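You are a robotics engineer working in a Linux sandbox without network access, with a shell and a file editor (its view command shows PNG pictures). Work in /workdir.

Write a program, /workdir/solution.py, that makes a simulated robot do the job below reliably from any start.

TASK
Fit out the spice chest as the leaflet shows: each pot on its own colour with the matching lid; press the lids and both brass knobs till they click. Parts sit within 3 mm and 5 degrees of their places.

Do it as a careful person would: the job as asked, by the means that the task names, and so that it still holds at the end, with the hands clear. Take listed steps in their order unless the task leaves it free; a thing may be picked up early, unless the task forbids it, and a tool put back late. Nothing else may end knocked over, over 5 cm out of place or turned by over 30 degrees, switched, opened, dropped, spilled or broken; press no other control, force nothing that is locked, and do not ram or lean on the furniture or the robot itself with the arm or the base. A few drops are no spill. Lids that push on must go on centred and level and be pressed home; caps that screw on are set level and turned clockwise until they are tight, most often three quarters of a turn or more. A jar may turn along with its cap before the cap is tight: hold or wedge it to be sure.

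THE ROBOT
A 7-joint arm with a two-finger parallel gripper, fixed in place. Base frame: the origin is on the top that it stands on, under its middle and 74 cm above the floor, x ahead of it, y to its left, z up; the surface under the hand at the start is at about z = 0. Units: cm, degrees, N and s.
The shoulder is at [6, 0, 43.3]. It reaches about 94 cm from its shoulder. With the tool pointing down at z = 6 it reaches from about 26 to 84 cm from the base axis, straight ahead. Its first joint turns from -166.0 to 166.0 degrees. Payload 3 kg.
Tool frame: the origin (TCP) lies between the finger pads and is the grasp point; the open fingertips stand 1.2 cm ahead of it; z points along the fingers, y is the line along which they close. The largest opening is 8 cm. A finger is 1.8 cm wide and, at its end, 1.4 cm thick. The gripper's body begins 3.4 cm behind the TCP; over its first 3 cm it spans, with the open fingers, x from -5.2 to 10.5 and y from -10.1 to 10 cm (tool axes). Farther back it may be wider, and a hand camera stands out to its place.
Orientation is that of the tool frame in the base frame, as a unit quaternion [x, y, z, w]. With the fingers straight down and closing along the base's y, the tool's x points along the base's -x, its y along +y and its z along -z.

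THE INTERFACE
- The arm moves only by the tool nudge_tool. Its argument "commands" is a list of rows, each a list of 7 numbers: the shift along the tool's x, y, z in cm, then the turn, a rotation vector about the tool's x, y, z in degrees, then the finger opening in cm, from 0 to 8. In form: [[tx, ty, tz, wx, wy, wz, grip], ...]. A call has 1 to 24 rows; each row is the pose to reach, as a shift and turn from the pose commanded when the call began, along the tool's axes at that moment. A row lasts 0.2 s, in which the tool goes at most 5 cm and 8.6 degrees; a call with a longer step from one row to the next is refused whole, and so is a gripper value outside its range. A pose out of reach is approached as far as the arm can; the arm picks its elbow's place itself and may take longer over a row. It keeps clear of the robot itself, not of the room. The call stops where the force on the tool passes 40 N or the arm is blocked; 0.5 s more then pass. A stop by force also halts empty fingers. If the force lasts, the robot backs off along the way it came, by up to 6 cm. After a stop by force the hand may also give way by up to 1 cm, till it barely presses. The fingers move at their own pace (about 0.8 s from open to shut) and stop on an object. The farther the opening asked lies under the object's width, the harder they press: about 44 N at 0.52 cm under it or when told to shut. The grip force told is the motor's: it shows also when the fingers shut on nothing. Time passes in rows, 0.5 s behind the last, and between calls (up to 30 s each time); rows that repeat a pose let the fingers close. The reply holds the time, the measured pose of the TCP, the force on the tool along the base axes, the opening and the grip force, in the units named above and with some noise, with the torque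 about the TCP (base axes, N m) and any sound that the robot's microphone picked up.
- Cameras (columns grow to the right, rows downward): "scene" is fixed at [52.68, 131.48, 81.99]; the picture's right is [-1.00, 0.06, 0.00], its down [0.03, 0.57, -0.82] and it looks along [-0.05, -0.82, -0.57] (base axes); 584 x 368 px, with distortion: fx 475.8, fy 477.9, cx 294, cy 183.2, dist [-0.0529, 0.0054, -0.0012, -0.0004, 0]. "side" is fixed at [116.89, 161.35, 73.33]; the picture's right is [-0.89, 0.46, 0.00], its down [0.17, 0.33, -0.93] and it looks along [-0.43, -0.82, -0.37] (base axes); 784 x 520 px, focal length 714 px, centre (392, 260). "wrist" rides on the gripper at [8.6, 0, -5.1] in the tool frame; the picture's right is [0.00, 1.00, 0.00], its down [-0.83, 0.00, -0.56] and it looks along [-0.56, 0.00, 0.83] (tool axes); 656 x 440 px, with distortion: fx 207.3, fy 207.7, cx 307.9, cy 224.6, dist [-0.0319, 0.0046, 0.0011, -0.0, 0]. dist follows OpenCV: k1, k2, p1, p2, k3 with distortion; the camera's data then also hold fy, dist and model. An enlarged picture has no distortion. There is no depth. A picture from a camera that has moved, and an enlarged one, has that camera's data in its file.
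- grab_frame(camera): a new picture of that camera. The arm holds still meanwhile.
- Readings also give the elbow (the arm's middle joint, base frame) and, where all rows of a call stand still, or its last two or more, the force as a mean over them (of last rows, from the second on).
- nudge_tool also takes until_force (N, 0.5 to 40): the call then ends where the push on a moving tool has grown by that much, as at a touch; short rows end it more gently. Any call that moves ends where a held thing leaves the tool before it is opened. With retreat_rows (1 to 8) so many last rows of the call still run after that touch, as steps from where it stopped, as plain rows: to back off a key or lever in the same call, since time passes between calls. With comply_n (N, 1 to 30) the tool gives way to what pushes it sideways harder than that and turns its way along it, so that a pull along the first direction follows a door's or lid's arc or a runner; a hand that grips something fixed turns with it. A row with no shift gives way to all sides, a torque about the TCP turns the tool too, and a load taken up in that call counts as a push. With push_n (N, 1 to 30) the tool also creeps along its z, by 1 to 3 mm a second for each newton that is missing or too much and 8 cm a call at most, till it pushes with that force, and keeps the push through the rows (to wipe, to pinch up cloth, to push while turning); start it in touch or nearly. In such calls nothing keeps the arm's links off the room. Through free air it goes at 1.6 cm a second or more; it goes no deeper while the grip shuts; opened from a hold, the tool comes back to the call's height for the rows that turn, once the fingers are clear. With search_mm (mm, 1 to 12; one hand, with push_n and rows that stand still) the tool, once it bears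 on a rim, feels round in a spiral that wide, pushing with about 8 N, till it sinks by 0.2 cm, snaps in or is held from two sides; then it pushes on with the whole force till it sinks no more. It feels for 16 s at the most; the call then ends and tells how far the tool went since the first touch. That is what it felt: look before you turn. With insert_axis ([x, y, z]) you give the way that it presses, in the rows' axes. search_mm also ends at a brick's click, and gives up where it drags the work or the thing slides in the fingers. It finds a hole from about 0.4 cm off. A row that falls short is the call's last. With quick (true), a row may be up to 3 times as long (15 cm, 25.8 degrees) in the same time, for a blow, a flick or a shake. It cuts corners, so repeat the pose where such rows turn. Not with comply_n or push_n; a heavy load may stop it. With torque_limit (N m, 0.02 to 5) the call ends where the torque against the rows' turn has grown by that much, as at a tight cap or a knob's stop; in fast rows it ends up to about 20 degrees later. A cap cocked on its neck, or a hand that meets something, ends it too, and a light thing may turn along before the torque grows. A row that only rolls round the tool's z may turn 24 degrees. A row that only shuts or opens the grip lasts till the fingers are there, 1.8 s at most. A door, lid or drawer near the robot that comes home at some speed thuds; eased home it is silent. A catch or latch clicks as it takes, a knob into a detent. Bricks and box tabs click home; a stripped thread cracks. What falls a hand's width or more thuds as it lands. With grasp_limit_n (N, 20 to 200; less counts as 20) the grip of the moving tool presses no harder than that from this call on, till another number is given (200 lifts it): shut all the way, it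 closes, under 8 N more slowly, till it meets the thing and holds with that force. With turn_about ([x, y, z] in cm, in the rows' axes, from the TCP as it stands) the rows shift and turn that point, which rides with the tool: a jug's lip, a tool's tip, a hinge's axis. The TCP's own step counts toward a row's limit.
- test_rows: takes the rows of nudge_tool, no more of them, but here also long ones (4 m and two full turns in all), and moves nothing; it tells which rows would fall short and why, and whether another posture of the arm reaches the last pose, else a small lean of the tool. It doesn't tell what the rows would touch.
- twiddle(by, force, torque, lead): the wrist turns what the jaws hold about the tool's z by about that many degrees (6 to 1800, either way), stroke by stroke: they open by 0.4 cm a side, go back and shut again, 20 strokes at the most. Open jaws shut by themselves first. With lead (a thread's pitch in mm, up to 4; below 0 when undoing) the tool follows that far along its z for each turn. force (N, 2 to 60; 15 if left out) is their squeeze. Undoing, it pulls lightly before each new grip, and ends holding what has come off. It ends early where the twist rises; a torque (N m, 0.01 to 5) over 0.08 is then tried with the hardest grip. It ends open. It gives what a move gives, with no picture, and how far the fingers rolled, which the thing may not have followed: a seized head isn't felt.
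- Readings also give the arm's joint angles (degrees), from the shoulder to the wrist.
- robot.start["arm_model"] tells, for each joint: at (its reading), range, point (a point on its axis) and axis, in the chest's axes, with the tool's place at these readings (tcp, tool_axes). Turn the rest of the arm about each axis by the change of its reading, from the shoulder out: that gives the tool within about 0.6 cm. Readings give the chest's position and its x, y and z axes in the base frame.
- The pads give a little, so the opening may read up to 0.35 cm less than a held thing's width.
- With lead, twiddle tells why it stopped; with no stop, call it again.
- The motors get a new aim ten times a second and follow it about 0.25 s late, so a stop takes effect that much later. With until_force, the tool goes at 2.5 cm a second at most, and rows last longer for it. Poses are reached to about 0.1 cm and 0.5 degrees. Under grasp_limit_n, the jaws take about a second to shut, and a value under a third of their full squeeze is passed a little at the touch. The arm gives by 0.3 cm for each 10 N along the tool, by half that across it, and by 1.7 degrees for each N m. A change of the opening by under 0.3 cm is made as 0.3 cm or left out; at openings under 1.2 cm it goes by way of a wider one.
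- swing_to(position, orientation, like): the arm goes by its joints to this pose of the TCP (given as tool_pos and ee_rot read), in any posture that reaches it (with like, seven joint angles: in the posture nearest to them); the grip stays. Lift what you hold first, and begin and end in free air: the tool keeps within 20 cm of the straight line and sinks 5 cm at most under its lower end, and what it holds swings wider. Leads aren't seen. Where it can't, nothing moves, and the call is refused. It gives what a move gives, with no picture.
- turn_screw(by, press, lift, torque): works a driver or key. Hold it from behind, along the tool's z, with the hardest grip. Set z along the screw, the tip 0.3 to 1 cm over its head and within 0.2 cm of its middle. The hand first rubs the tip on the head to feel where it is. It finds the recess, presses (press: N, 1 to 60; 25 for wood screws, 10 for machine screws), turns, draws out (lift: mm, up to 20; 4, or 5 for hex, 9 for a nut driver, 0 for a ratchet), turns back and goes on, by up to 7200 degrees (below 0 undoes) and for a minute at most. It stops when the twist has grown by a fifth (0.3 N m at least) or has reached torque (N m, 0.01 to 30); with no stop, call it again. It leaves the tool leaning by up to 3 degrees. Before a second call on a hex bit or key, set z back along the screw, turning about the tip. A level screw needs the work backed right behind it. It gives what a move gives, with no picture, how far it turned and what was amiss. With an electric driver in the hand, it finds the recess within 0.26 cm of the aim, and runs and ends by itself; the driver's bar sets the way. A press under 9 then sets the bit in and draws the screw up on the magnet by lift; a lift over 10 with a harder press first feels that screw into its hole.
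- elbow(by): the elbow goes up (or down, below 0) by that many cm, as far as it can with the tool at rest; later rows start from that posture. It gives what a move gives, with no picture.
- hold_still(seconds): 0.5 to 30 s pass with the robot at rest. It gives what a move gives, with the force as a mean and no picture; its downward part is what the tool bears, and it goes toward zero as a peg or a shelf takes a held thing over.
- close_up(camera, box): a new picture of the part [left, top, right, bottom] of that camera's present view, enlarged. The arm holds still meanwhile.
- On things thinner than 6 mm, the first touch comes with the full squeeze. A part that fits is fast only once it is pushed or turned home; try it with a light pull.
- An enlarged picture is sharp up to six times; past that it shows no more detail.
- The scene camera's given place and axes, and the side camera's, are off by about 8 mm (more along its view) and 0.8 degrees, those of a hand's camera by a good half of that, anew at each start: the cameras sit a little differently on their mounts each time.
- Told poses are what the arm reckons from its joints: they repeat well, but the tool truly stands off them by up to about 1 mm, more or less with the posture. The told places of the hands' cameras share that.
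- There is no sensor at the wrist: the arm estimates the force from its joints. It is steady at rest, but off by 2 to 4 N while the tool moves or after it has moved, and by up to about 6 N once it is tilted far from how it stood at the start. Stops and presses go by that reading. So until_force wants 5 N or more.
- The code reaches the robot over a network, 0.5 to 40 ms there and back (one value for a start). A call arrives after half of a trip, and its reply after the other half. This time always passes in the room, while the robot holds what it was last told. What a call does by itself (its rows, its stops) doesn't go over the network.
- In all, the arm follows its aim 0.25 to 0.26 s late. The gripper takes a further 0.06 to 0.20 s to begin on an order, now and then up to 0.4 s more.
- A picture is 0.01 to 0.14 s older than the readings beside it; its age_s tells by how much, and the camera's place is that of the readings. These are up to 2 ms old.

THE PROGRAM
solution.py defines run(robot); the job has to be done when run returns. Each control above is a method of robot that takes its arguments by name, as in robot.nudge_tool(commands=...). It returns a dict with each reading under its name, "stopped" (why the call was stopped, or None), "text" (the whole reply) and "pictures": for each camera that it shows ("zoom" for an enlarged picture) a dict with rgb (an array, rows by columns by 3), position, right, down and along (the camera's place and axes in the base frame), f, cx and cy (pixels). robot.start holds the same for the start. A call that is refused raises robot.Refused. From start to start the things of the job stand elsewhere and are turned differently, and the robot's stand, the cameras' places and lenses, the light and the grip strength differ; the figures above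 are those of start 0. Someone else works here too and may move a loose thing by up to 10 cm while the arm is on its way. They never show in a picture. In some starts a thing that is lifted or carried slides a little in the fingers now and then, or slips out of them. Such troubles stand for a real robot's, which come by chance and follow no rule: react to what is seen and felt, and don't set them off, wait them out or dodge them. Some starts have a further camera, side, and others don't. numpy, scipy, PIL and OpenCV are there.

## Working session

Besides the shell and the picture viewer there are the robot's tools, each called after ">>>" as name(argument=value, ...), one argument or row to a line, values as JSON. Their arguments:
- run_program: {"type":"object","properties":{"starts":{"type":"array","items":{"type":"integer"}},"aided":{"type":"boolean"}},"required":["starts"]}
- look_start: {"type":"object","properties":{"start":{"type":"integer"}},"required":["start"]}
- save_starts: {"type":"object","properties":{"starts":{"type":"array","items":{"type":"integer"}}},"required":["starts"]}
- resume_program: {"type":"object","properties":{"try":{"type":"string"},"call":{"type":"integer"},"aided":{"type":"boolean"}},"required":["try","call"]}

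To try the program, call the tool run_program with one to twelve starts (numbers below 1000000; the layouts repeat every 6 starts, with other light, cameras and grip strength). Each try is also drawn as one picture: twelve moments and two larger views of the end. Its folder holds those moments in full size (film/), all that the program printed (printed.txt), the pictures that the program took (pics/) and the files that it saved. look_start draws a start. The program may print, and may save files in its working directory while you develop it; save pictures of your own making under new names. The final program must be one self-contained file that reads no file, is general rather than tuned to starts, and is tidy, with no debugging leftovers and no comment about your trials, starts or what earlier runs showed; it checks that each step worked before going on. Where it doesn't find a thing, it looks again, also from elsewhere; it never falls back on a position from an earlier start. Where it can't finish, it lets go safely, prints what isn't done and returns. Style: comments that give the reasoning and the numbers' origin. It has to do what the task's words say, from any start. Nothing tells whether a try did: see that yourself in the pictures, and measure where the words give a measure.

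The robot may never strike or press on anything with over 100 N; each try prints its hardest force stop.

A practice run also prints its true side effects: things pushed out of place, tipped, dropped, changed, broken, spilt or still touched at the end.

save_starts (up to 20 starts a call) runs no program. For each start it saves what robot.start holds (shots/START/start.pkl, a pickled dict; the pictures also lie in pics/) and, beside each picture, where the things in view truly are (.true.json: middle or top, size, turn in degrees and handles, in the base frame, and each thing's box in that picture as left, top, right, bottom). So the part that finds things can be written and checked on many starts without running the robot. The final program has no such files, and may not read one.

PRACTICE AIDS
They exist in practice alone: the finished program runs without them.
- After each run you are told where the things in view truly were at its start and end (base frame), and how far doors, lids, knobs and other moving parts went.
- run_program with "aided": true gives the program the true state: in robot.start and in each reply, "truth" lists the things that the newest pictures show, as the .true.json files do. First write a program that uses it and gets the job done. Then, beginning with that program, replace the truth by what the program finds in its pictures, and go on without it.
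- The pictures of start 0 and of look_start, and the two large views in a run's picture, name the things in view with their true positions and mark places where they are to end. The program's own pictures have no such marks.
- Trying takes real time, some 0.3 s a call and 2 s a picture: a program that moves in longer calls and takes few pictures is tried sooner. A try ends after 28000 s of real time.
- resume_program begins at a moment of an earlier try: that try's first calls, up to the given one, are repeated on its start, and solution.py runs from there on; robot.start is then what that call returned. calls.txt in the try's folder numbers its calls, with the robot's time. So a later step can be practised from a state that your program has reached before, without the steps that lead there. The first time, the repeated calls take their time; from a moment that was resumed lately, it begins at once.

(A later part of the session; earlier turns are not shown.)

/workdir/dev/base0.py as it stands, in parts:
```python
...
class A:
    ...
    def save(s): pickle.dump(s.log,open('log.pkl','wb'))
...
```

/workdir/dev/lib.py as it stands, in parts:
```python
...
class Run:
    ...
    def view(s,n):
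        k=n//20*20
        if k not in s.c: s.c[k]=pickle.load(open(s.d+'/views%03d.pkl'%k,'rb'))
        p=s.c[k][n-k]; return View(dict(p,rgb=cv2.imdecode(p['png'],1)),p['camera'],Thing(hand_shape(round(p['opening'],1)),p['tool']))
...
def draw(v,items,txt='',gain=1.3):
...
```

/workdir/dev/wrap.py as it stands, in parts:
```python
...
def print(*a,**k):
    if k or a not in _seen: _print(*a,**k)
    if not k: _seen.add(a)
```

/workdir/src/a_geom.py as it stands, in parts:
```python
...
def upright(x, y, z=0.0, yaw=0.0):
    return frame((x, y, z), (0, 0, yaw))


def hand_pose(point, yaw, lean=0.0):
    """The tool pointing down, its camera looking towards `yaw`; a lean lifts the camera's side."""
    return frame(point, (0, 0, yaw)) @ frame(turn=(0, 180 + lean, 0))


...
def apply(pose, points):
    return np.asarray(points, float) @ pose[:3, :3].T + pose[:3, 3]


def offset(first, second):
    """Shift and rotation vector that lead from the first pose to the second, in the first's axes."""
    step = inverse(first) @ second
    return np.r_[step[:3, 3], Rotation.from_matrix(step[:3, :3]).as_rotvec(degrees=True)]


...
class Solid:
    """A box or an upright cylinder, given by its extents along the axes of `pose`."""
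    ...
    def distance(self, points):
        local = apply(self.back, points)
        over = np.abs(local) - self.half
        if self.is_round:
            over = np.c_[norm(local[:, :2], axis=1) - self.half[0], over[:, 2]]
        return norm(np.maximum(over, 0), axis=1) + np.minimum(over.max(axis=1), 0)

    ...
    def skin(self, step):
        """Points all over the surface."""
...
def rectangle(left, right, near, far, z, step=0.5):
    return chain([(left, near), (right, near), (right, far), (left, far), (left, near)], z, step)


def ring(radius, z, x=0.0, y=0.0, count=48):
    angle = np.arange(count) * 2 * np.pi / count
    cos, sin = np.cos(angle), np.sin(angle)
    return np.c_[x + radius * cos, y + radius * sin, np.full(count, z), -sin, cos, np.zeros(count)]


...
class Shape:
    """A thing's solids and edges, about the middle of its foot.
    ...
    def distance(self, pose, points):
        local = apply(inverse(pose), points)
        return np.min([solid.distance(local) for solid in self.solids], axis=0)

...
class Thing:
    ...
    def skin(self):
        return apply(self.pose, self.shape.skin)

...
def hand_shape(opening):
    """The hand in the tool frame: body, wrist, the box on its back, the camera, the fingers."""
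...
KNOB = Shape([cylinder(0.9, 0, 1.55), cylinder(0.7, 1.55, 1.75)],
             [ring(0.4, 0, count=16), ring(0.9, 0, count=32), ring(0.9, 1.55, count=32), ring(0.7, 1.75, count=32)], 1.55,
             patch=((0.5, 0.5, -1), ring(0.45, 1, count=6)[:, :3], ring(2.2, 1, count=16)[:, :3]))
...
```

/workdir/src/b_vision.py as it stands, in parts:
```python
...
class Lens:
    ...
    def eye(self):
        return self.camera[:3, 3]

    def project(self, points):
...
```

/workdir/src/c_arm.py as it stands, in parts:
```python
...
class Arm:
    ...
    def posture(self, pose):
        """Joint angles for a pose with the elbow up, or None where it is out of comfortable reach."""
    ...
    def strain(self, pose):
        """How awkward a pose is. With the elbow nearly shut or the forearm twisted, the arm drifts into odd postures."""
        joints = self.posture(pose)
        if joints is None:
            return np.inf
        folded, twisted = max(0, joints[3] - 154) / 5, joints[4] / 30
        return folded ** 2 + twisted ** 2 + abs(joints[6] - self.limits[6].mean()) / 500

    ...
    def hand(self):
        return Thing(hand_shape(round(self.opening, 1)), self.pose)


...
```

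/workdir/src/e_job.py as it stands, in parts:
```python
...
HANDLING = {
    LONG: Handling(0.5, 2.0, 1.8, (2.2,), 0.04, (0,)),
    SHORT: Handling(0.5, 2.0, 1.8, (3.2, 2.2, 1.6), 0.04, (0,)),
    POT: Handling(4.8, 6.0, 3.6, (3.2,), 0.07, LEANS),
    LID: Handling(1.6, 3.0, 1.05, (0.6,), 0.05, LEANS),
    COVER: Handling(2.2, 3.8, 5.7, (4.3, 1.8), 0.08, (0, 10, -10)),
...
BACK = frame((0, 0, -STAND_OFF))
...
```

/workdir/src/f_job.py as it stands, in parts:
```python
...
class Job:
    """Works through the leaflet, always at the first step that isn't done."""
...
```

View /workdir/pics/a.png

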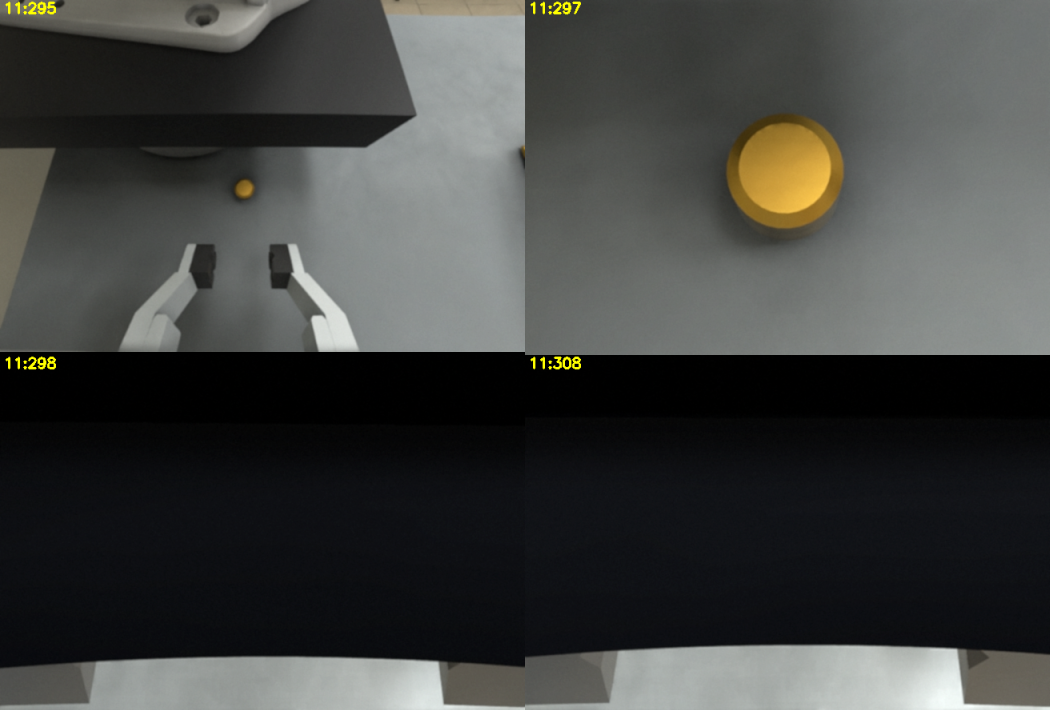

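```bash
cd /workdir/dev && cat > s1.py <<'E'
from lib import *
PL=Shape([Solid((-19, 14.5), (-12.8, 21), (6.5, 10))],[rectangle(-19,14.5,-12.8,21,z,0.3) for z in (6.5,10)]+[ring(12.5,0,count=200)])
ims=[]
for a in sys.argv[1:]:
    s,n=a.split(':'); v=Run(s).view(int(n))
    ims.append(draw(v,[(PL,np.eye(4),'',[])],a,1.8))
save('a',ims,2)
E
cd ..; ls -d runs/*; for s in 16 12; do ./lg $s | grep -A9 "PLAN.*knob" | grep -E "PLAN|fit v" | head -7| ./sh 130; done; ./lg 5 | grep -A9 "PLAN.*knob" | grep -E "PLAN|fit v" | ./sh 130
```

```text
runs/002_start5
runs/003_start5
runs/004_start1
runs/004_start14
runs/004_start4
runs/004_start5
runs/004_start6
runs/004_start9
runs/005_start5
runs/006_start1
runs/006_start14
runs/006_start9
runs/007_start14
runs/008_start14
runs/009_start14
runs/010_start14
runs/011_start1
runs/011_start14
runs/012_start1
runs/012_start14
runs/013_start14
runs/014_start14
runs/015_start14
runs/015_start4
runs/016_start1
runs/016_start14
runs/016_start4
runs/017_start0
runs/017_start10
runs/017_start11
runs/017_start12
runs/017_start13
runs/017_start15
runs/017_start16
runs/017_start17
runs/017_start2
runs/017_start3
runs/017_start5
runs/017_start7
runs/018_x16
runs/019_start0
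runs/019_start11
runs/019_start12
runs/019_start16
PLAN first knob (16.39 -5.18 -0.00 y-0.00 t0.0) 14.8 (52.51 -1.40 0.00 y45.00 t0.0) (52.72 -1.28 2.18 y30.0 l54.0) (16.62 -5.25 2.
 fit v292 locate KNOB (16.42 -5.15 0.00 y0.00 t0.0) s0.90 v1.00 d [ 0.03 0.04 0. -0. -0. 0. ]
 fit v293 locate KNOB (16.46 -5.14 0.07 y0.00 t0.0) s0.94 v1.00 d [ 0.05 0.01 0.07 -0. -0. -0. ]
PLAN first knob (52.59 -1.34 0.00 y44.95 t0.0) 8.6 (39.72 11.46 4.52 y104.93 t0.0) (39.71 11.45 6.51 y44.9 l-3.0) (52.57 -1.34 2.0
 fit v298 fit_fallen KNOB (52.56 -1.33 -0.04 y44.79 t0.6) s0.88 v1.00 d [-0. 0. 0. 0. -0.01 -0.07]
 fit v298 fit_fallen KNOB (52.60 -1.33 1.47 y44.8 l0.6) s0.74 v1.00 d [ 0. 0. -0. -0.01 0.02 0.05]
 fit v299 fit_fallen KNOB (52.53 -1.30 -0.03 y44.65 t0.4) s0.89 v1.00 d [-0. 0.01 0. 0. -0.13 -0.08]
PLAN first knob (31.40 -15.98 -0.00 y0.00 t0.0) 9.7 (41.39 13.00 4.60 y-107.70 t0.0) (41.35 12.97 6.69 y42.3 l-10.0) (31.44 -16.01
 fit v295 locate KNOB (31.38 -15.90 0.00 y0.01 t0.0) s0.89 v1.00 d [-0.02 0.09 0. 0. -0. 0.01]
 fit v296 locate KNOB (31.43 -15.95 0.09 y0.01 t0.0) s0.87 v1.00 d [ 0.06 -0.05 0.09 0.02 -0.03 0. ]
PLAN second knob (19.41 7.95 -0.00 y-0.00 t0.0) 7.2 (59.88 29.83 4.60 y27.30 t0.0) (60.00 29.95 6.85 y42.3 l35.0) (19.58 8.00 2.25
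 fit v309 locate KNOB (19.49 7.90 0.00 y-0.00 t0.0) s0.93 v1.00 d [ 0.07 -0.05 0. -0. 0. -0. ]
 fit v310 locate KNOB (19.47 7.90 0.08 y-0.00 t0.0) s0.90 v1.00 d [-0.02 0. 0.08 -0.02 0.03 -0. ]
PLAN second knob (28.31 2.22 0.00 y-2.70 t0.0) 3.9 (59.84 29.82 4.60 y27.31 t0.0) (59.94 29.91 6.84 y42.3 l28.0) (28.45 2.25 2.23 
PLAN first knob (9.22 -36.48 -0.00 y0.00 t0.0) [ 3.51 4.17 4.27 5.4 12.75 12.94] (9.22 -36.62 2.23 y-90.0 l28.0)
 fit v250 locate KNOB (9.07 -36.44 -0.00 y0.00 t0.0) s0.91 v1.00 d [-0.15 0.04 -0. -0. 0. -0. ]
 fit v251 locate KNOB (9.05 -36.43 0.01 y0.00 t0.0) s0.94 v1.00 d [-0.02 0.01 0.01 0.02 -0.04 0. ]
PLAN second knob (6.84 -14.81 -0.00 y-0.00 t0.0) [ 8.52 14. 18.59 21.68] (6.84 -15.04 2.22 y-90.0 l48.0)
 fit v263 locate KNOB (6.82 -14.71 -0.00 y-0.00 t0.0) s0.90 v1.00 d [-0.02 0.1 -0. -0. -0. -0. ]
PLAN second knob (29.90 -22.95 0.00 y-14.99 t0.0) [10.9 15.75] (29.89 -22.96 2.00 y45.0 l-3.0)
 fit v272 locate KNOB (30.04 -23.10 -0.00 y-15.00 t0.0) s0.93 v1.00 d [ 0.17 -0.11 -0. -0. -0. -0.01]
 fit v273 locate KNOB (30.04 -23.10 0.03 y-15.00 t0.0) s0.93 v1.00 d [ 0. -0. 0.03 -0. -0.01 -0. ]
```

```bash
cd /workdir/dev && python3 s1.py 11:295 16:291 12:308 5:262; cd ..; ./lg 5 | grep -A12 "PLAN second knob (6.8" | ./sh 130
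```

```text
PLAN second knob (6.84 -14.81 -0.00 y-0.00 t0.0) [ 8.52 14. 18.59 21.68] (6.84 -15.04 2.22 y-90.0 l48.0)
 #561 nudge 1 (66.07 -20.69 13.22 y-6.9 l27.9) F [-3.4 1.6 -0.3] op 3.16 0.1 
 way 16
 #562 swing 0 (66.10 -20.71 15.99 y-6.9 l27.9) F [-2.7 0.9 -1.1] op 3.16 0.1 [-17 53 -1 76 -4 79 -9] 
 #563 swing 0 (32.57 -36.29 15.29 y-48.6 l37.6) F [-2.8 1.5 -0.2] op 3.16 0.1 [-51 32 -2 117 -1 68 -5] 
 #564 swing 0 (6.80 -20.22 16.04 y-90.0 l48.0) F [-4.2 0.5 1.0] op 3.16 0.0 [-86 12 -3 158 2 59 0] 
 #565 swing 0 (6.85 -20.25 6.86 y-89.8 l48.2) F [-4.8 0.0 0.7] op 3.16 0.0 [-86 31 -2 152 3 45 -2] 
 fit v263 locate KNOB (6.82 -14.71 -0.00 y-0.00 t0.0) s0.90 v1.00 d [-0.02 0.1 -0. -0. -0. -0. ]
 #568 test every row is in reach
 #569 nudge 16 u12 (6.84 -14.93 2.25 y-89.9 l48.1) F [-4.7 1.9 1.0] op 3.16 0.1 
 fit v264 locate KNOB (6.82 -14.67 -0.00 y-0.00 t0.0) s0.93 v1.00 d [ 0.01 0.03 -0. 0.01 -0.02 -0. ]
 #571 nudge 1 (6.84 -14.93 2.25 y-89.9 l48.1) F [-4.6 1.9 1.0] op 1.68 33.9 
 firm 0.94 0.88 loose 0.95 0.88 v265 
```

View /workdir/pics/a.png

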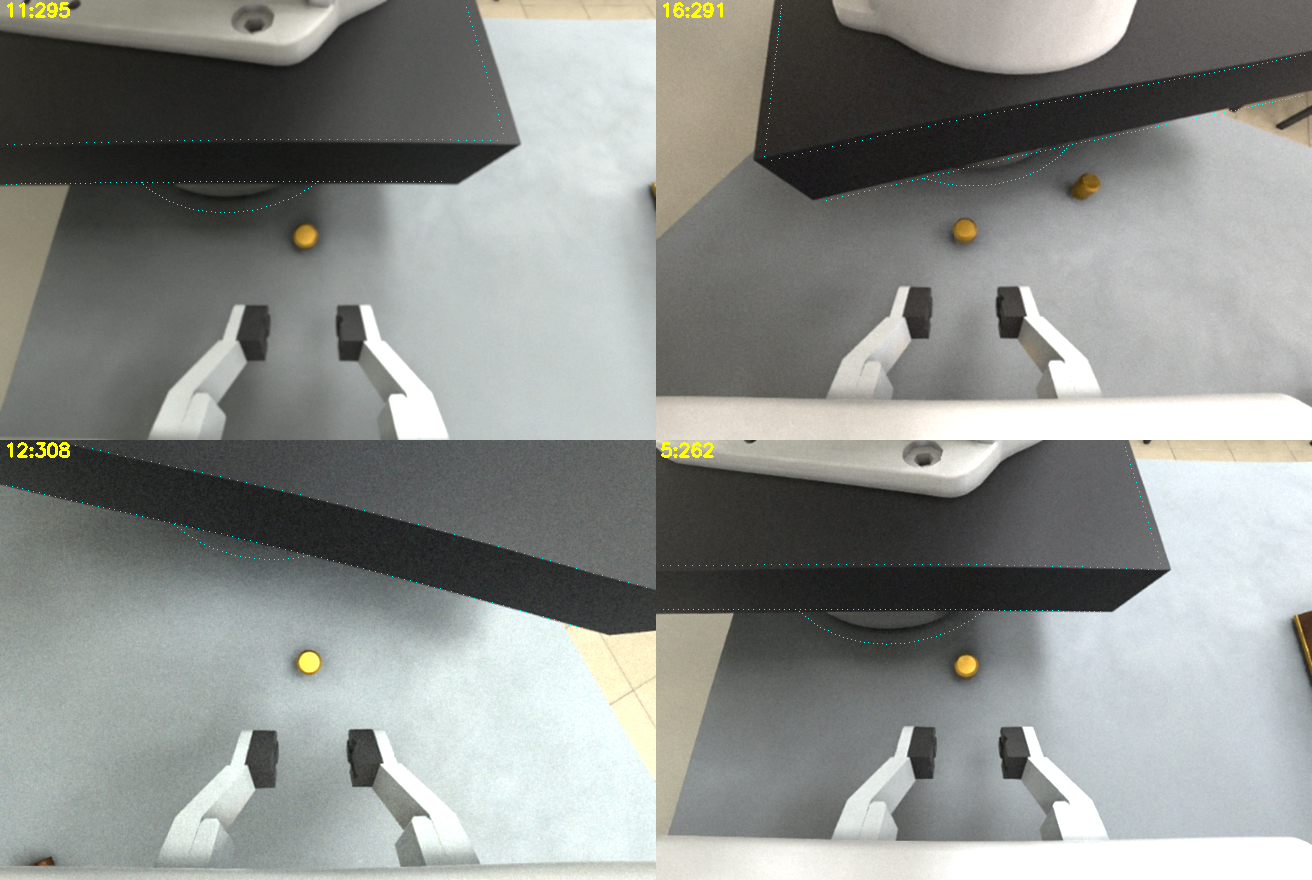

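```bash
cd /workdir/dev && cat > s2.py <<'E'
from lib import *
# hand-picked corners: front-right top and bottom
obs={('11',295):[(519.5,143),(458,183)],('16',291):[(755-656,157),(814-656,199)],('5',262):[(1170-656,570-440),(1113-656,611-440)]}
V={k:Run(k[0]).view(k[1]) for k in obs}
for i in (0,1):
    r=least_squares(lambda p:np.ravel([V[k].project(p)-obs[k][i] for k in obs]),[14.5,-12.8,8]); print(r.x,r.fun)
for k,v in V.items(): print(k,v.eye,offset(v.hand.pose,v.camera)[:3])
print(Run('11').view(298).eye,Run('5').view(264).eye)
E
python3 s2.py; cd ..; ./lg 16 | grep -E "CAL|TROUBLE|REFUSED|PLAN.*knob" | ./sh 190 | head -12;  ./lg 16 | grep "search KNOB" | ./sh
```

```text
[ 14.58 -13.    10.26] [-4.27 -2.36 -3.03  3.55  1.4  -1.15]
[ 14.66 -12.97   6.93] [-2.65 -2.05 -2.12  2.54  0.53 -0.48]
('11', 295) [  7.24 -17.67  16.58] [ 8.88  0.41 -4.64]
('16', 291) [21.34 -6.57 16.54] [ 8.79 -0.07 -5.38]
('5', 262) [  6.5  -18.53  16.78] [ 8.54 -0.31 -5.34]
[  7.31 -12.49  11.9 ] [  6.5  -13.16  12.18]
CAL [ 0. 0.13 -0.37 0.25 0.11 0.01] (48.59 20.28 -0.07 y44.93 t0.0)
TROUBLE white pot things aren't as they were last seen (63.78 50.69 11.75 y90.2 l0.2) 5.95
PLAN first knob (16.39 -5.18 -0.00 y-0.00 t0.0) 14.8 (52.51 -1.40 0.00 y45.00 t0.0) (52.72 -1.28 2.18 y30.0 l54.0) (16.62 -5.25 2.18 y-15.0 l54.0)
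PLAN first knob (52.59 -1.34 0.00 y44.95 t0.0) 8.6 (39.72 11.46 4.52 y104.93 t0.0) (39.71 11.45 6.51 y44.9 l-3.0) (52.57 -1.34 2.00 y-15.1 l-3.0)
TROUBLE first knob it won't go in (39.46 11.09 8.69 y44.4 l-14.5) 1.68
 #798 REFUSED swing_to it found no way there; nothing moved
TROUBLE first knob it found no way there; nothing moved (39.43 11.09 15.75 y44.4 l-14.5) 1.68
PLAN first knob (58.60 50.45 0.00 y134.90 t0.0) 8.1 (39.76 11.48 4.52 y90.05 t0.0) (39.75 11.47 6.51 y45.0 l-3.0) (58.60 50.44 2.00 y89.9 l-3.0)
TROUBLE first knob it won't go in (39.46 11.05 8.50 y44.9 l-16.6) 1.66
 #937 REFUSED swing_to it found no way there; nothing moved
TROUBLE first knob it found no way there; nothing moved (39.46 11.10 15.50 y44.8 l-16.7) 1.66
PLAN first knob (58.69 50.40 0.00 y119.89 t0.0) 8.1 (39.70 11.44 4.52 y75.10 t0.0) (39.69 11.43 6.51 y45.1 l-3.0) (58.69 50.38 2.00 y89.9 l-3.0)
 fit v28 search KNOB (16.39 -5.18 -0.00 y-0.00 t0.0) s0.79 v1.00 d [ 0. -0.04 -0. -0. -0. 0. ]
 fit v29 search KNOB (15.13 6.07 -0.00 y-0.00 t0.0) s0.82 v1.00 d [ 0.02 0. -0. -0. -0. -0. ]
```

```bash
cd /workdir/dev && ls ../shots; cat plantest.py | head -30; cd ..; ./lg 16 | grep -B12 -A6 "#798" | ./sh 170
```

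```text
0
1
10
11
12
13
14
15
16
17
2
3
4
5
6
7
8
9
import lib
from lib import *
from t1 import mk
import t1,os
FAST=os.environ.get('FAST')
lib.log=lambda *a:print(*a) if 'knob' in a[1] else None
for s in map(int,sys.argv[1:]):
    class Rb: start=pickle.load(open(f'shots/{s}/start.pkl','rb'))
    job=Job(Rb); S=job.scene
    T={(t['name'],str(t['centre'])):t for c in glob.glob(f'shots/{s}/pics/*.true.json') for t in json.load(open(c))['things']}.values()
    sh=iter(S.dividers[1:])
    for t in T:
        n=t['name']; yaw=[v for k,v in t.items() if 'yaw' in k or 'turn' in k][0]
        th=S.base if 'base' in n else S.cover if 'cover' in n else S.dividers[0] if 'long' in n else next(sh) if 'short' in n else (S.lids if 'lid' in n else S.pots)[n.split()[0]]
        th.pose=upright(*t['centre'][:2],.5*('divider' in n),yaw)
    L=pickle.load(open(f'runs/004_start{s}/log.pkl','rb')); v=mk(L[3])
    b=sight_base(v,S.base.pose[:3,3],3); v.camera=S.base.pose@inverse(nearest(BASE,b,S.base.pose))@v.camera
    S.leaflet.pose=fit(v,LEAFLET,guesses(v,LEAFLET,v.eye,40,0,1)[0],reach=1.5)[0]
    for k,p in zip(S.knobs+[S.lids['yellow']],{0:[(19.5,7.5),(31,-15),(28,-8)],1:[(-2.9,-21.8),(-6.2,-27.4),(2.7,-26.1)],2:[(19.6,-11.4),(25.8,-12.9),(27.8,-6.8)],3:[(16.5,6.6),(26,-15.5),(28,-8)],4:[(15.5,6),(16.8,-5),(28,-8)],5:[(6.9,-14.8),(9.3,-36.4),(10,-24)]}[s%6]): k.pose=upright(*p)
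    S.spots=dict(red=(-6.5,3.25),yellow=(0,3.25),brown=(6.5,3.25),white=(-6.5,-3.25),green=(0,-3.25),black=(6.5,-3.25))
    out=[]; t0=time.time()
    for th,an,pl in job.steps():
        seat=an.pose@pl
        if th.shape in (POT,LID) and FAST: th.pose=seat; continue
        try:
            g,h=job.plan(th,seat); g=th.pose@g; c,seat=job.placings(th,h,seat); op=HANDLING[th.shape].opening
            out.append('%s l%.0f%s c%.2f/%.2f'%(th.name,np.degrees(np.arcsin(g[2,0])),' roll%.0f'%np.degrees(g[2,1]) if th.shape.period else '',job.crowding(g,op,th),job.crowding(seat@inverse(h),op,th)))
        except Trouble as e: out.append(th.name+' FAIL')
        th.pose=seat
    print(s,'%.0fs'%(time.time()-t0),'; '.join(out))
 #792 nudge 7 (39.49 11.12 8.34 y44.4 l-14.5) F [-1.7 0.4 0.6] op 1.68 37.2 
 firm 0.90 0.78 loose 0.87 0.84 v354 
HOLD [-0.08 0.1 0.14 -0.16 11.48 0.07] (39.52 11.27 6.23 y104.35 t0.2)
MISS 0.016 [-0.01 0.01 -1.71 0.12 -0.13 -0.05]
 #794 nudge 11 u9 (39.48 11.15 8.11 y44.4 l-14.5) F [-2.0 1.1 0.0] op 1.68 37.4 row 9: touchpos 
 firm 0.90 0.75 loose 0.90 0.76 v355 
HOLD [-0.09 0.06 0.12 -0.18 11.47 0.08] (39.54 11.28 6.02 y104.35 t0.2)
LEDGE 1.0 0.51
 #796 nudge 2 (39.46 11.09 8.69 y44.4 l-14.5) F [-1.9 1.4 -2.7] op 1.68 37.1 
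TROUBLE first knob it won't go in (39.46 11.09 8.69 y44.4 l-14.5) 1.68
 #797 nudge 7 (39.43 11.09 15.75 y44.4 l-14.5) F [-1.5 1.5 -1.0] op 1.68 36.6 
 way 16
 #798 REFUSED swing_to it found no way there; nothing moved
TROUBLE first knob it found no way there; nothing moved (39.43 11.09 15.75 y44.4 l-14.5) 1.68
 #799 nudge 7 (39.36 11.03 22.71 y44.6 l-14.5) F [-1.8 0.5 -2.6] op 1.68 37.1 
 way 0
 #800 swing 0 (53.67 40.05 31.37 y66.3 l-28.2) F [-1.6 -1.5 0.0] op 1.68 37.4 [ 0 20 38 121 39 31 -59] 
 #801 swing 0 (58.80 50.72 9.01 y74.9 l-2.8) F [-1.8 0.2 0.0] op 1.68 37.4 [ 43 60 1 77 1 40 -32] 
 #802 nudge 24 u9 (58.79 50.71 4.26 y74.9 l-2.8) F [-2.2 1.4 0.5] op 1.68 37.0 
```

```bash
cd /workdir/dev && cat > p1.py <<'E'
import lib
from lib import *
class Rb: start=pickle.load(open('../shots/16/start.pkl','rb')); Refused=KeyError
job=Job(Rb); S=job.scene; pl=job.planner; k=S.knobs[0]
k.pose=upright(15.13,6.07)
how=HANDLING[KNOB]
for lean in (48,54,60,66,72):
  sin, cos = np.sin(np.radians(lean)), np.cos(np.radians(lean))
  for yaw in (-15,0,15,30,45):
    tool=k.pose@upright(0,0,0,yaw)@hand_pose((0.3 * sin, 0, how.tips + 1.2 * cos + 0.9 * abs(sin)), 0, lean)
    sk=apply(tool,hand_shape(3.2).skin); d=S.stand.distance(sk); i=d.argmin()
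    print(lean,yaw,'%.2f'%d[i],hand_shape(3.2).skin[i],'%.2f'%sk[:,2].min(),S.arm.posture(tool),'%.1f %.1f'%(S.arm.strain(tool),S.arm.strain(tool@BACK)))
print(S.arm.limits.T)
E
python3 p1.py
```

```text
48 -15 -0.42 [ 9.55 -1.3  -4.9 ] 0.75 [ 17.56  42.9    0.78 158.97  50.74  31.1  -22.35] 3.9 2.6
48 0 -0.66 [ 9.55 -1.3  -4.9 ] 0.75 [ 23.38  42.39   0.7  159.15  37.47  29.06 -16.97] 2.7 1.5
48 15 -0.64 [ 9.55 -1.3  -4.9 ] 0.75 [ 28.17  42.01   0.62 159.58  21.83  27.24 -10.09] 1.8 0.9
48 30 -1.52 [ 2.4 10.3 -6. ] 0.75 [ 32.59  41.84   0.15 159.85   4.37  26.34  -2.04] 1.5 0.7
48 45 -1.66 [ 0.   10.3  -9.14] 0.75 [ 37.    41.9   -0.44 159.75 -13.43  26.66   6.22] 1.6 0.7
54 -15 0.26 [ 9.55 -1.3  -4.9 ] 0.52 [ 13.83  44.63   0.24 156.27  40.9   36.62 -16.63] 2.1 0.7
54 0 0.27 [ 9.55 -1.3  -4.9 ] 0.52 [ 20.29  44.16   0.16 155.96  28.84  35.58 -11.71] 1.1 0.3
54 15 0.42 [ 2.   10.1  -4.05] 0.52 [ 26.32  43.87   0.12 155.79  16.15  34.86  -6.55] 0.5 0.2
54 30 -1.15 [ 2.4 10.3 -6. ] 0.52 [ 32.23  43.74   0.03 155.73   3.18  34.55  -1.3 ] 0.2 0.1
54 45 -1.61 [ 2.4   7.92 -6.79] 0.52 [ 38.12  43.79  -0.08 155.74  -9.84  34.66   3.97] 0.3 0.1
60 -15 0.92 [  2.   -10.1   -4.05] -0.22 [ 10.83  46.96  -0.09 152.88  33.75  42.73 -12.64] 1.3 0.5
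60 0 1.26 [ 9.55 -1.3  -4.9 ] -0.22 [ 17.96  46.55  -0.1  152.15  23.25  42.48  -8.48] 0.7 0.3
60 15 0.92 [ 2.   10.1  -4.05] -0.22 [ 25.03  46.33  -0.09 151.63  12.88  42.4   -4.63] 0.3 0.1
60 30 -0.71 [ 2.4 10.3 -6. ] -0.22 [ 31.98  46.24  -0.02 151.4    2.53  42.38  -0.91] 0.1 0.1
60 45 -1.61 [ 2.4   9.51 -8.36] -0.22 [ 38.9   46.27   0.06 151.47  -7.83  42.39   2.79] 0.2 0.1
66 -15 1.16 [ 0.9 -3.   1.2] -0.95 [  8.51  49.77  -0.29 149.02  28.68  49.17  -9.96] 1.0 0.4
66 0 1.78 [ 0.9 -3.   1.2] -0.95 [ 16.28  49.43  -0.23 147.98  19.59  49.46  -6.49] 0.5 0.2
66 15 1.33 [ 2.  10.1 -3.4] -0.95 [ 24.18  49.27  -0.22 147.24  10.91  49.76  -3.56] 0.2 0.1
66 30 -0.19 [ 2.4 10.3 -6. ] -0.95 [ 31.81  49.2   -0.05 146.92   2.14  49.89  -0.7 ] 0.1 0.1
66 45 -1.24 [ 2.4  10.3  -9.14] -0.95 [ 39.41  49.23   0.15 147.03  -6.64  49.85   2.14] 0.1 0.1
72 -15 1.20 [ 0.9 -3.   1.2] -1.66 [  6.72  52.97  -0.4  144.85  25.05  55.72  -8.14] 0.8 0.4
72 0 1.83 [ 0.9 -3.   1.2] -1.66 [ 15.04  52.69  -0.3  143.6   17.1   56.39  -5.22] 0.4 0.2
72 15 1.77 [ 2.  10.1 -3.4] -1.66 [ 23.53  52.58  -0.28 142.72   9.57  56.92  -2.88] 0.2 0.1
72 30 0.39 [ 2.4 10.3 -6. ] -1.66 [ 31.67  52.53  -0.05 142.34   1.86  57.14  -0.55] 0.1 0.1
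72 45 -0.58 [ 2.4  10.3  -9.14] -1.66 [ 39.84  52.55   0.16 142.47  -5.79  57.07   1.7 ] 0.1 0.1
[[-164.  -99. -164.    6. -164.  -33. -209.]
 [ 164.   99.  164.  174.  164.  179.  119.]]
```

```bash
cd /workdir; grep -h -B6 "would fall short" runs/*/log.txt | grep -E "PLAN|fall short" | ./sh 200 | head; grep -n "8\.8\|STAND =" -r src_v17 | head; sed -n 334,341p src/a_geom.py; cat dev/ed.py
```

```text
T (19.4 0.3) 0 0 28 [ 1 40 0 168 0 -1 0] gap -0.1 {'stopped': None 'text': "would fall short: row 5 6 7 8 9 10 (row 5: the arm would meet the robot's body; short by 1.2 cm and 0.0 degrees; no clear po
T (19.4 0.3) 0 -30 28 [ 1 41 7 160 80 12 -47] gap 0.3 {'stopped': None 'text': "would fall short: row 4 5 6 7 8 9 10 (row 4: the arm would meet the robot's body; short by 0.5 cm and 0.0 degrees; no cl
T (19.4 0.3) 0 30 28 [ 2 41 -7 160 -80 12 47] gap 0.0 {'stopped': None 'text': "would fall short: row 4 5 6 7 8 9 10 (row 4: the arm would meet the robot's body; short by 0.4 cm and 0.0 degrees; no cl
T (19.4 0.3) 0 0 35 [ 1 40 0 165 0 11 0] gap 1.4 {'stopped': None 'text': "would fall short: row 8 9 10 (row 8: the arm would meet the robot's body; short by 0.8 cm and 0.0 degrees; no clear posture r
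T (19.4 0.3) 0 -30 35 [ -1 40 4 161 57 18 -29] gap 0.7 {'stopped': None 'text': "would fall short: row 8 9 10 (row 8: the arm would meet the robot's body; short by 1.1 cm and 0.0 degrees; no clear pos
T (19.4 0.3) 0 30 35 [ 4 40 -4 161 -57 18 29] gap 0.4 {'stopped': None 'text': "would fall short: row 8 9 10 (row 8: the arm would meet the robot's body; short by 1.0 cm and 0.0 degrees; no clear post
T (19.4 0.3) 180 0 -20 None gap 1.5 {'stopped': None 'text': 'would fall short: row 1 2 3 4 10 (row 1: joint 4 at its end (1 is at the shoulder); short by 3.6 cm and 3.0 degrees; another posture of th
T (17.1 -6.3) 0 0 28 [-30 41 0 169 0 -2 0] gap -0.7 {'stopped': None 'text': "would fall short: row 4 5 6 7 8 9 10 (row 4: the arm would meet the robot's body; short by 0.6 cm and 0.0 degrees; no clea
T (17.1 -6.3) 0 -30 28 [-30 42 7 160 83 12 -50] gap -1.7 {'stopped': None 'text': "would fall short: row 2 3 4 5 6 7 8 9 10 (row 2: the arm would meet the robot's body; short by 1.6 cm and 0.0 degrees
T (17.1 -6.3) 0 30 28 [-30 42 -7 160 -83 12 50] gap -0.2 {'stopped': None 'text': "would fall short: row 4 5 6 7 8 9 10 (row 4: the arm would meet the robot's body; short by 0.9 cm and 0.0 degrees; no
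src_v17/a_geom.py:304:STAND = Shape([cylinder(12.5, 0, 6.5), Solid((-19, 14.5), (-12.8, 21), (6.5, 10)),
src_v17/a_geom.py:305:               cylinder(8.8, 10, 43, 6), cylinder(3, 10, 120, -13, 17)], grain=10)
LID = Shape([cylinder(2.2, 0, PLUG), cylinder(2.45, PLUG, 0.9), cylinder(0.8, 0.9, 2.1)],
            [ring(2.2, 0), ring(2.45, PLUG), ring(2.45, 0.9, count=72), ring(0.8, 0.9, count=20), ring(0.7, 2.1, count=28)], 0.9)
PIN = Shape([cylinder(0.36, 0, 1.28), cylinder(0.28, 1.28, PIN_HEIGHT)],
            [ring(0.36, 1.28, count=12), ring(0.28, PIN_HEIGHT, count=24)], PIN_HEIGHT)
KNOB = Shape([cylinder(0.9, 0, 1.55), cylinder(0.7, 1.55, 1.75)],
             [ring(0.4, 0, count=16), ring(0.9, 0, count=32), ring(0.9, 1.55, count=32), ring(0.7, 1.75, count=32)], 1.55,
             patch=((0.5, 0.5, -1), ring(0.45, 1, count=6)[:, :3], ring(2.2, 1, count=16)[:, :3]))
# The robot's stand: a round foot, the plate that overhangs the table, the arm's foot and a post.
def sub(p,*pairs):
    p='/workdir/'+p
    s=open(p).read()
    for a,b in zip(pairs[::2],pairs[1::2]):
        assert s.count(a)==1,(p,a,s.count(a)); s=s.replace(a,b)
    open(p,'w').write(s)
def between(p,a,b,new):
    p='/workdir/'+p
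    s=open(p).read(); i=s.index(a); j=s.index(b,i+1) if b else len(s)
    open(p,'w').write(s[:i]+new+s[j:])
```

```bash
cd /workdir; grep -l "^T (" runs/*/log.txt; grep -h "^T (" runs/*/log.txt | sed -E "s/\{'stopped.*(every row|row [0-9]+: [a-z ]{8}).*short by ([0-9.]+) cm.*/NO \2/; s/\{'stopped.*every row.*/ok/; s/\[.*\]//" | awk '$6>=42' | tr -s ' ' | paste - - - | head -40; grep -h "PLAN.*knob (1[456]\." runs/*/log.txt | ./sh 140
```

```text
runs/013_start14/log.txt
T (19.4, 0.3) 0 0 42 gap 2.4 ok	T (19.4, 0.3) 0 -30 42 gap 1.1 ok	T (19.4, 0.3) 0 30 42 gap 0.8 ok
T (19.4, 0.3) 0 0 48 gap 3.3 ok	T (19.4, 0.3) 0 -30 48 gap 1.5 ok	T (19.4, 0.3) 0 30 48 gap 1.2 ok
T (19.4, 0.3) 0 0 54 gap 4.3 ok	T (19.4, 0.3) 0 -30 54 gap 1.9 ok	T (19.4, 0.3) 0 30 54 gap 1.5 ok
T (19.4, 0.3) 0 0 60 gap 5.3 ok	T (19.4, 0.3) 0 -30 60 gap 2.3 ok	T (19.4, 0.3) 0 30 60 gap 1.9 ok
T (19.4, 0.3) 0 0 66 gap 5.7 ok	T (19.4, 0.3) 0 -30 66 gap 2.7 ok	T (19.4, 0.3) 0 30 66 gap 2.4 ok
T (17.1, -6.3) 0 0 42 gap 0.5 ok	T (17.1, -6.3) 0 -30 42 gap -1.2 NO 1.7	T (17.1, -6.3) 0 30 42 gap 1.8 ok
T (17.1, -6.3) 0 0 48 gap 0.9 ok	T (17.1, -6.3) 0 -30 48 gap -0.6 NO 0.9	T (17.1, -6.3) 0 30 48 gap 2.3 ok
T (17.1, -6.3) 0 0 54 gap 1.3 ok	T (17.1, -6.3) 0 -30 54 gap -0.3 NO 1.0	T (17.1, -6.3) 0 30 54 gap 2.8 ok
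T (17.1, -6.3) 0 0 60 gap 1.7 ok	T (17.1, -6.3) 0 -30 60 gap -0.0 ok	T (17.1, -6.3) 0 30 60 gap 3.5 ok
T (17.1, -6.3) 0 0 66 gap 2.2 ok	T (17.1, -6.3) 0 -30 66 gap 0.5 ok	T (17.1, -6.3) 0 30 66 gap 3.8 ok
T (15.5, 6) 0 0 42 gap -1.6 NO 0.4	T (15.5, 6) 0 -30 42 gap 0.3 NO 0.9	T (15.5, 6) 0 30 42 gap -1.7 NO 0.7
T (15.5, 6) 0 0 48 gap -1.4 NO 1.3	T (15.5, 6) 0 -30 48 gap 1.2 NO 0.4	T (15.5, 6) 0 30 48 gap -1.7 NO 0.6
T (15.5, 6) 0 0 54 gap -0.9 NO 0.4	T (15.5, 6) 0 -30 54 gap 2.2 ok	T (15.5, 6) 0 30 54 gap -1.7 NO 3.2
T (15.5, 6) 0 0 60 gap -0.5 ok	T (15.5, 6) 0 -30 60 gap 2.2 ok	T (15.5, 6) 0 30 60 gap -1.7 NO 3.1
T (15.5, 6) 0 0 66 gap 0.1 ok	T (15.5, 6) 0 -30 66 gap 2.2 ok	T (15.5, 6) 0 30 66 gap -1.7 NO 2.6
T (16.8, -5) 0 0 42 gap 0.4 NO 0.7	T (16.8, -5) 0 -30 42 gap -1.6 NO 1.2	T (16.8, -5) 0 30 42 gap 0.9 NO 0.4
T (16.8, -5) 0 0 48 gap 0.8 ok	T (16.8, -5) 0 -30 48 gap -1.2 NO 1.0	T (16.8, -5) 0 30 48 gap 1.9 ok
T (16.8, -5) 0 0 54 gap 1.2 ok	T (16.8, -5) 0 -30 54 gap -0.8 NO 1.0	T (16.8, -5) 0 30 54 gap 2.7 ok
T (16.8, -5) 0 0 60 gap 1.6 ok	T (16.8, -5) 0 -30 60 gap -0.4 NO 1.0	T (16.8, -5) 0 30 60 gap 3.0 ok
T (16.8, -5) 0 0 66 gap 2.0 ok	T (16.8, -5) 0 -30 66 gap 0.1 ok	T (16.8, -5) 0 30 66 gap 3.0 ok
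T (6.9, -14.8) 0 0 42 gap 1.8 ok	T (6.9, -14.8) 0 -30 42 gap -0.6 NO 0.9	T (6.9, -14.8) 0 30 42 gap -0.3 NO 1.1
T (6.9, -14.8) 0 0 48 gap 1.8 ok	T (6.9, -14.8) 0 -30 48 gap -0.6 NO 0.5	T (6.9, -14.8) 0 30 48 gap 0.1 ok
T (6.9, -14.8) 0 0 54 gap 1.8 ok	T (6.9, -14.8) 0 -30 54 gap -0.2 ok	T (6.9, -14.8) 0 30 54 gap 0.5 ok
T (6.9, -14.8) 0 0 60 gap 1.8 ok	T (6.9, -14.8) 0 -30 60 gap 0.2 ok	T (6.9, -14.8) 0 30 60 gap 1.0 ok
T (6.9, -14.8) 0 0 66 gap 1.8 ok	T (6.9, -14.8) 0 -30 66 gap 0.5 ok	T (6.9, -14.8) 0 30 66 gap 1.4 ok
T (17.7, -14.6) 0 0 42 gap 2.0 ok	T (17.7, -14.6) 0 -30 42 gap 2.4 ok	T (17.7, -14.6) 0 30 42 gap 2.0 ok
T (17.7, -14.6) 0 0 48 gap 2.5 ok	T (17.7, -14.6) 0 -30 48 gap 2.7 ok	T (17.7, -14.6) 0 30 48 gap 2.6 ok
T (17.7, -14.6) 0 0 54 gap 3.2 ok	T (17.7, -14.6) 0 -30 54 gap 3.1 ok	T (17.7, -14.6) 0 30 54 gap 3.4 ok
T (17.7, -14.6) 0 0 60 gap 4.1 ok	T (17.7, -14.6) 0 -30 60 gap 3.6 ok	T (17.7, -14.6) 0 30 60 gap 4.2 ok
T (17.7, -14.6) 0 0 66 gap 4.9 ok	T (17.7, -14.6) 0 -30 66 gap 4.3 ok	T (17.7, -14.6) 0 30 66 gap 5.1 ok
PLAN first knob (15.38 6.08 -0.00 y-0.00 t0.0) [15.45] (15.61 6.14 2.18 y15.0 l54.0)
PLAN first knob (16.39 -5.18 -0.00 y-0.00 t0.0) 14.8 (52.51 -1.40 0.00 y45.00 t0.0) (52.72 -1.28 2.18 y30.0 l54.0) (16.62 -5.25 2.18 y-15.0 
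```

```bash
cd /workdir; python3 - <<'E'
import json,glob
for L in range(6):
  for s in (L,L+6,L+12):
    T={t['name']:t for c in glob.glob(f'shots/{s}/pics/*.true.json') for t in json.load(open(c))['things']}
    print(L,s,[(n[:9],t['centre'][:2],[v for k,v in t.items() if 'yaw' in k or 'turn' in k][0]) for n,t in sorted(T.items()) if 'base' in n or n.startswith('red')])
E
```

```text
0 0 [('red pot l', [21.1, 0.2], -111.0), ('red spice', [76.9, 23.7], -171.0), ('teak ches', [50.6, 21.3], -138.0)]
0 6 [('red pot l', [21.1, 0.2], -111.0), ('red spice', [76.9, 23.7], -171.0), ('teak ches', [50.6, 21.3], -138.0)]
0 12 [('red pot l', [21.1, 0.1], -111.0), ('red spice', [76.9, 23.7], -171.0), ('teak ches', [50.6, 21.3], -138.0)]
1 1 [('red pot l', [17.1, -6.3], -171.0), ('red spice', [69.9, -31.3], -166.0), ('teak ches', [40.4, -20.5], -179.0)]
1 7 [('red pot l', [17.1, -6.3], -171.0), ('red spice', [69.9, -31.3], -166.0), ('teak ches', [40.4, -20.5], -179.0)]
1 13 [('red pot l', [17.1, -6.3], -171.0), ('red spice', [69.9, -31.3], -166.0), ('teak ches', [40.4, -20.5], -179.0)]
2 2 [('red pot l', [19.4, 0.3], -148.0), ('red spice', [76.7, 25.5], -120.0), ('teak ches', [49.7, 20.6], -141.0)]
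2 8 [('red pot l', [19.4, 0.3], -148.0), ('red spice', [76.7, 25.5], -120.0), ('teak ches', [49.7, 20.6], -141.0)]
2 14 [('red pot l', [19.4, 0.3], -148.0), ('red spice', [76.7, 25.5], -120.0), ('teak ches', [49.7, 20.6], -141.0)]
3 3 [('red pot l', [20.4, -1.9], -111.0), ('red spice', [70.9, 38.0], -140.0), ('teak ches', [48.1, 20.8], -139.0)]
3 9 [('red pot l', [20.4, -1.9], -111.0), ('red spice', [70.9, 38.0], -140.0), ('teak ches', [48.1, 20.8], -139.0)]
3 15 [('red pot l', [20.4, -2.0], -111.0), ('red spice', [70.9, 38.0], -140.0), ('teak ches', [48.2, 20.8], -139.0)]
4 4 [('red pot l', [18.6, 14.1], -167.0), ('red spice', [73.4, 36.3], -104.0), ('teak ches', [48.8, 20.3], -135.0)]
4 10 [('red pot l', [18.6, 14.1], -167.0), ('red spice', [73.4, 36.2], -104.0), ('teak ches', [48.8, 20.3], -135.0)]
4 16 [('red pot l', [18.6, 14.1], -167.0), ('red spice', [73.4, 36.3], -104.0), ('teak ches', [48.8, 20.3], -135.0)]
5 5 [('red pot l', [23.1, -7.7], -169.0), ('red spice', [76.1, -35.4], -160.0), ('teak ches', [50.2, -18.6], 172.0)]
5 11 [('red pot l', [23.1, -7.7], -169.0), ('red spice', [76.1, -35.4], -160.0), ('teak ches', [50.2, -18.6], 172.0)]
5 17 [('red pot l', [23.1, -7.7], -169.0), ('red spice', [76.1, -35.4], -160.0), ('teak ches', [50.2, -18.6], 172.0)]
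```

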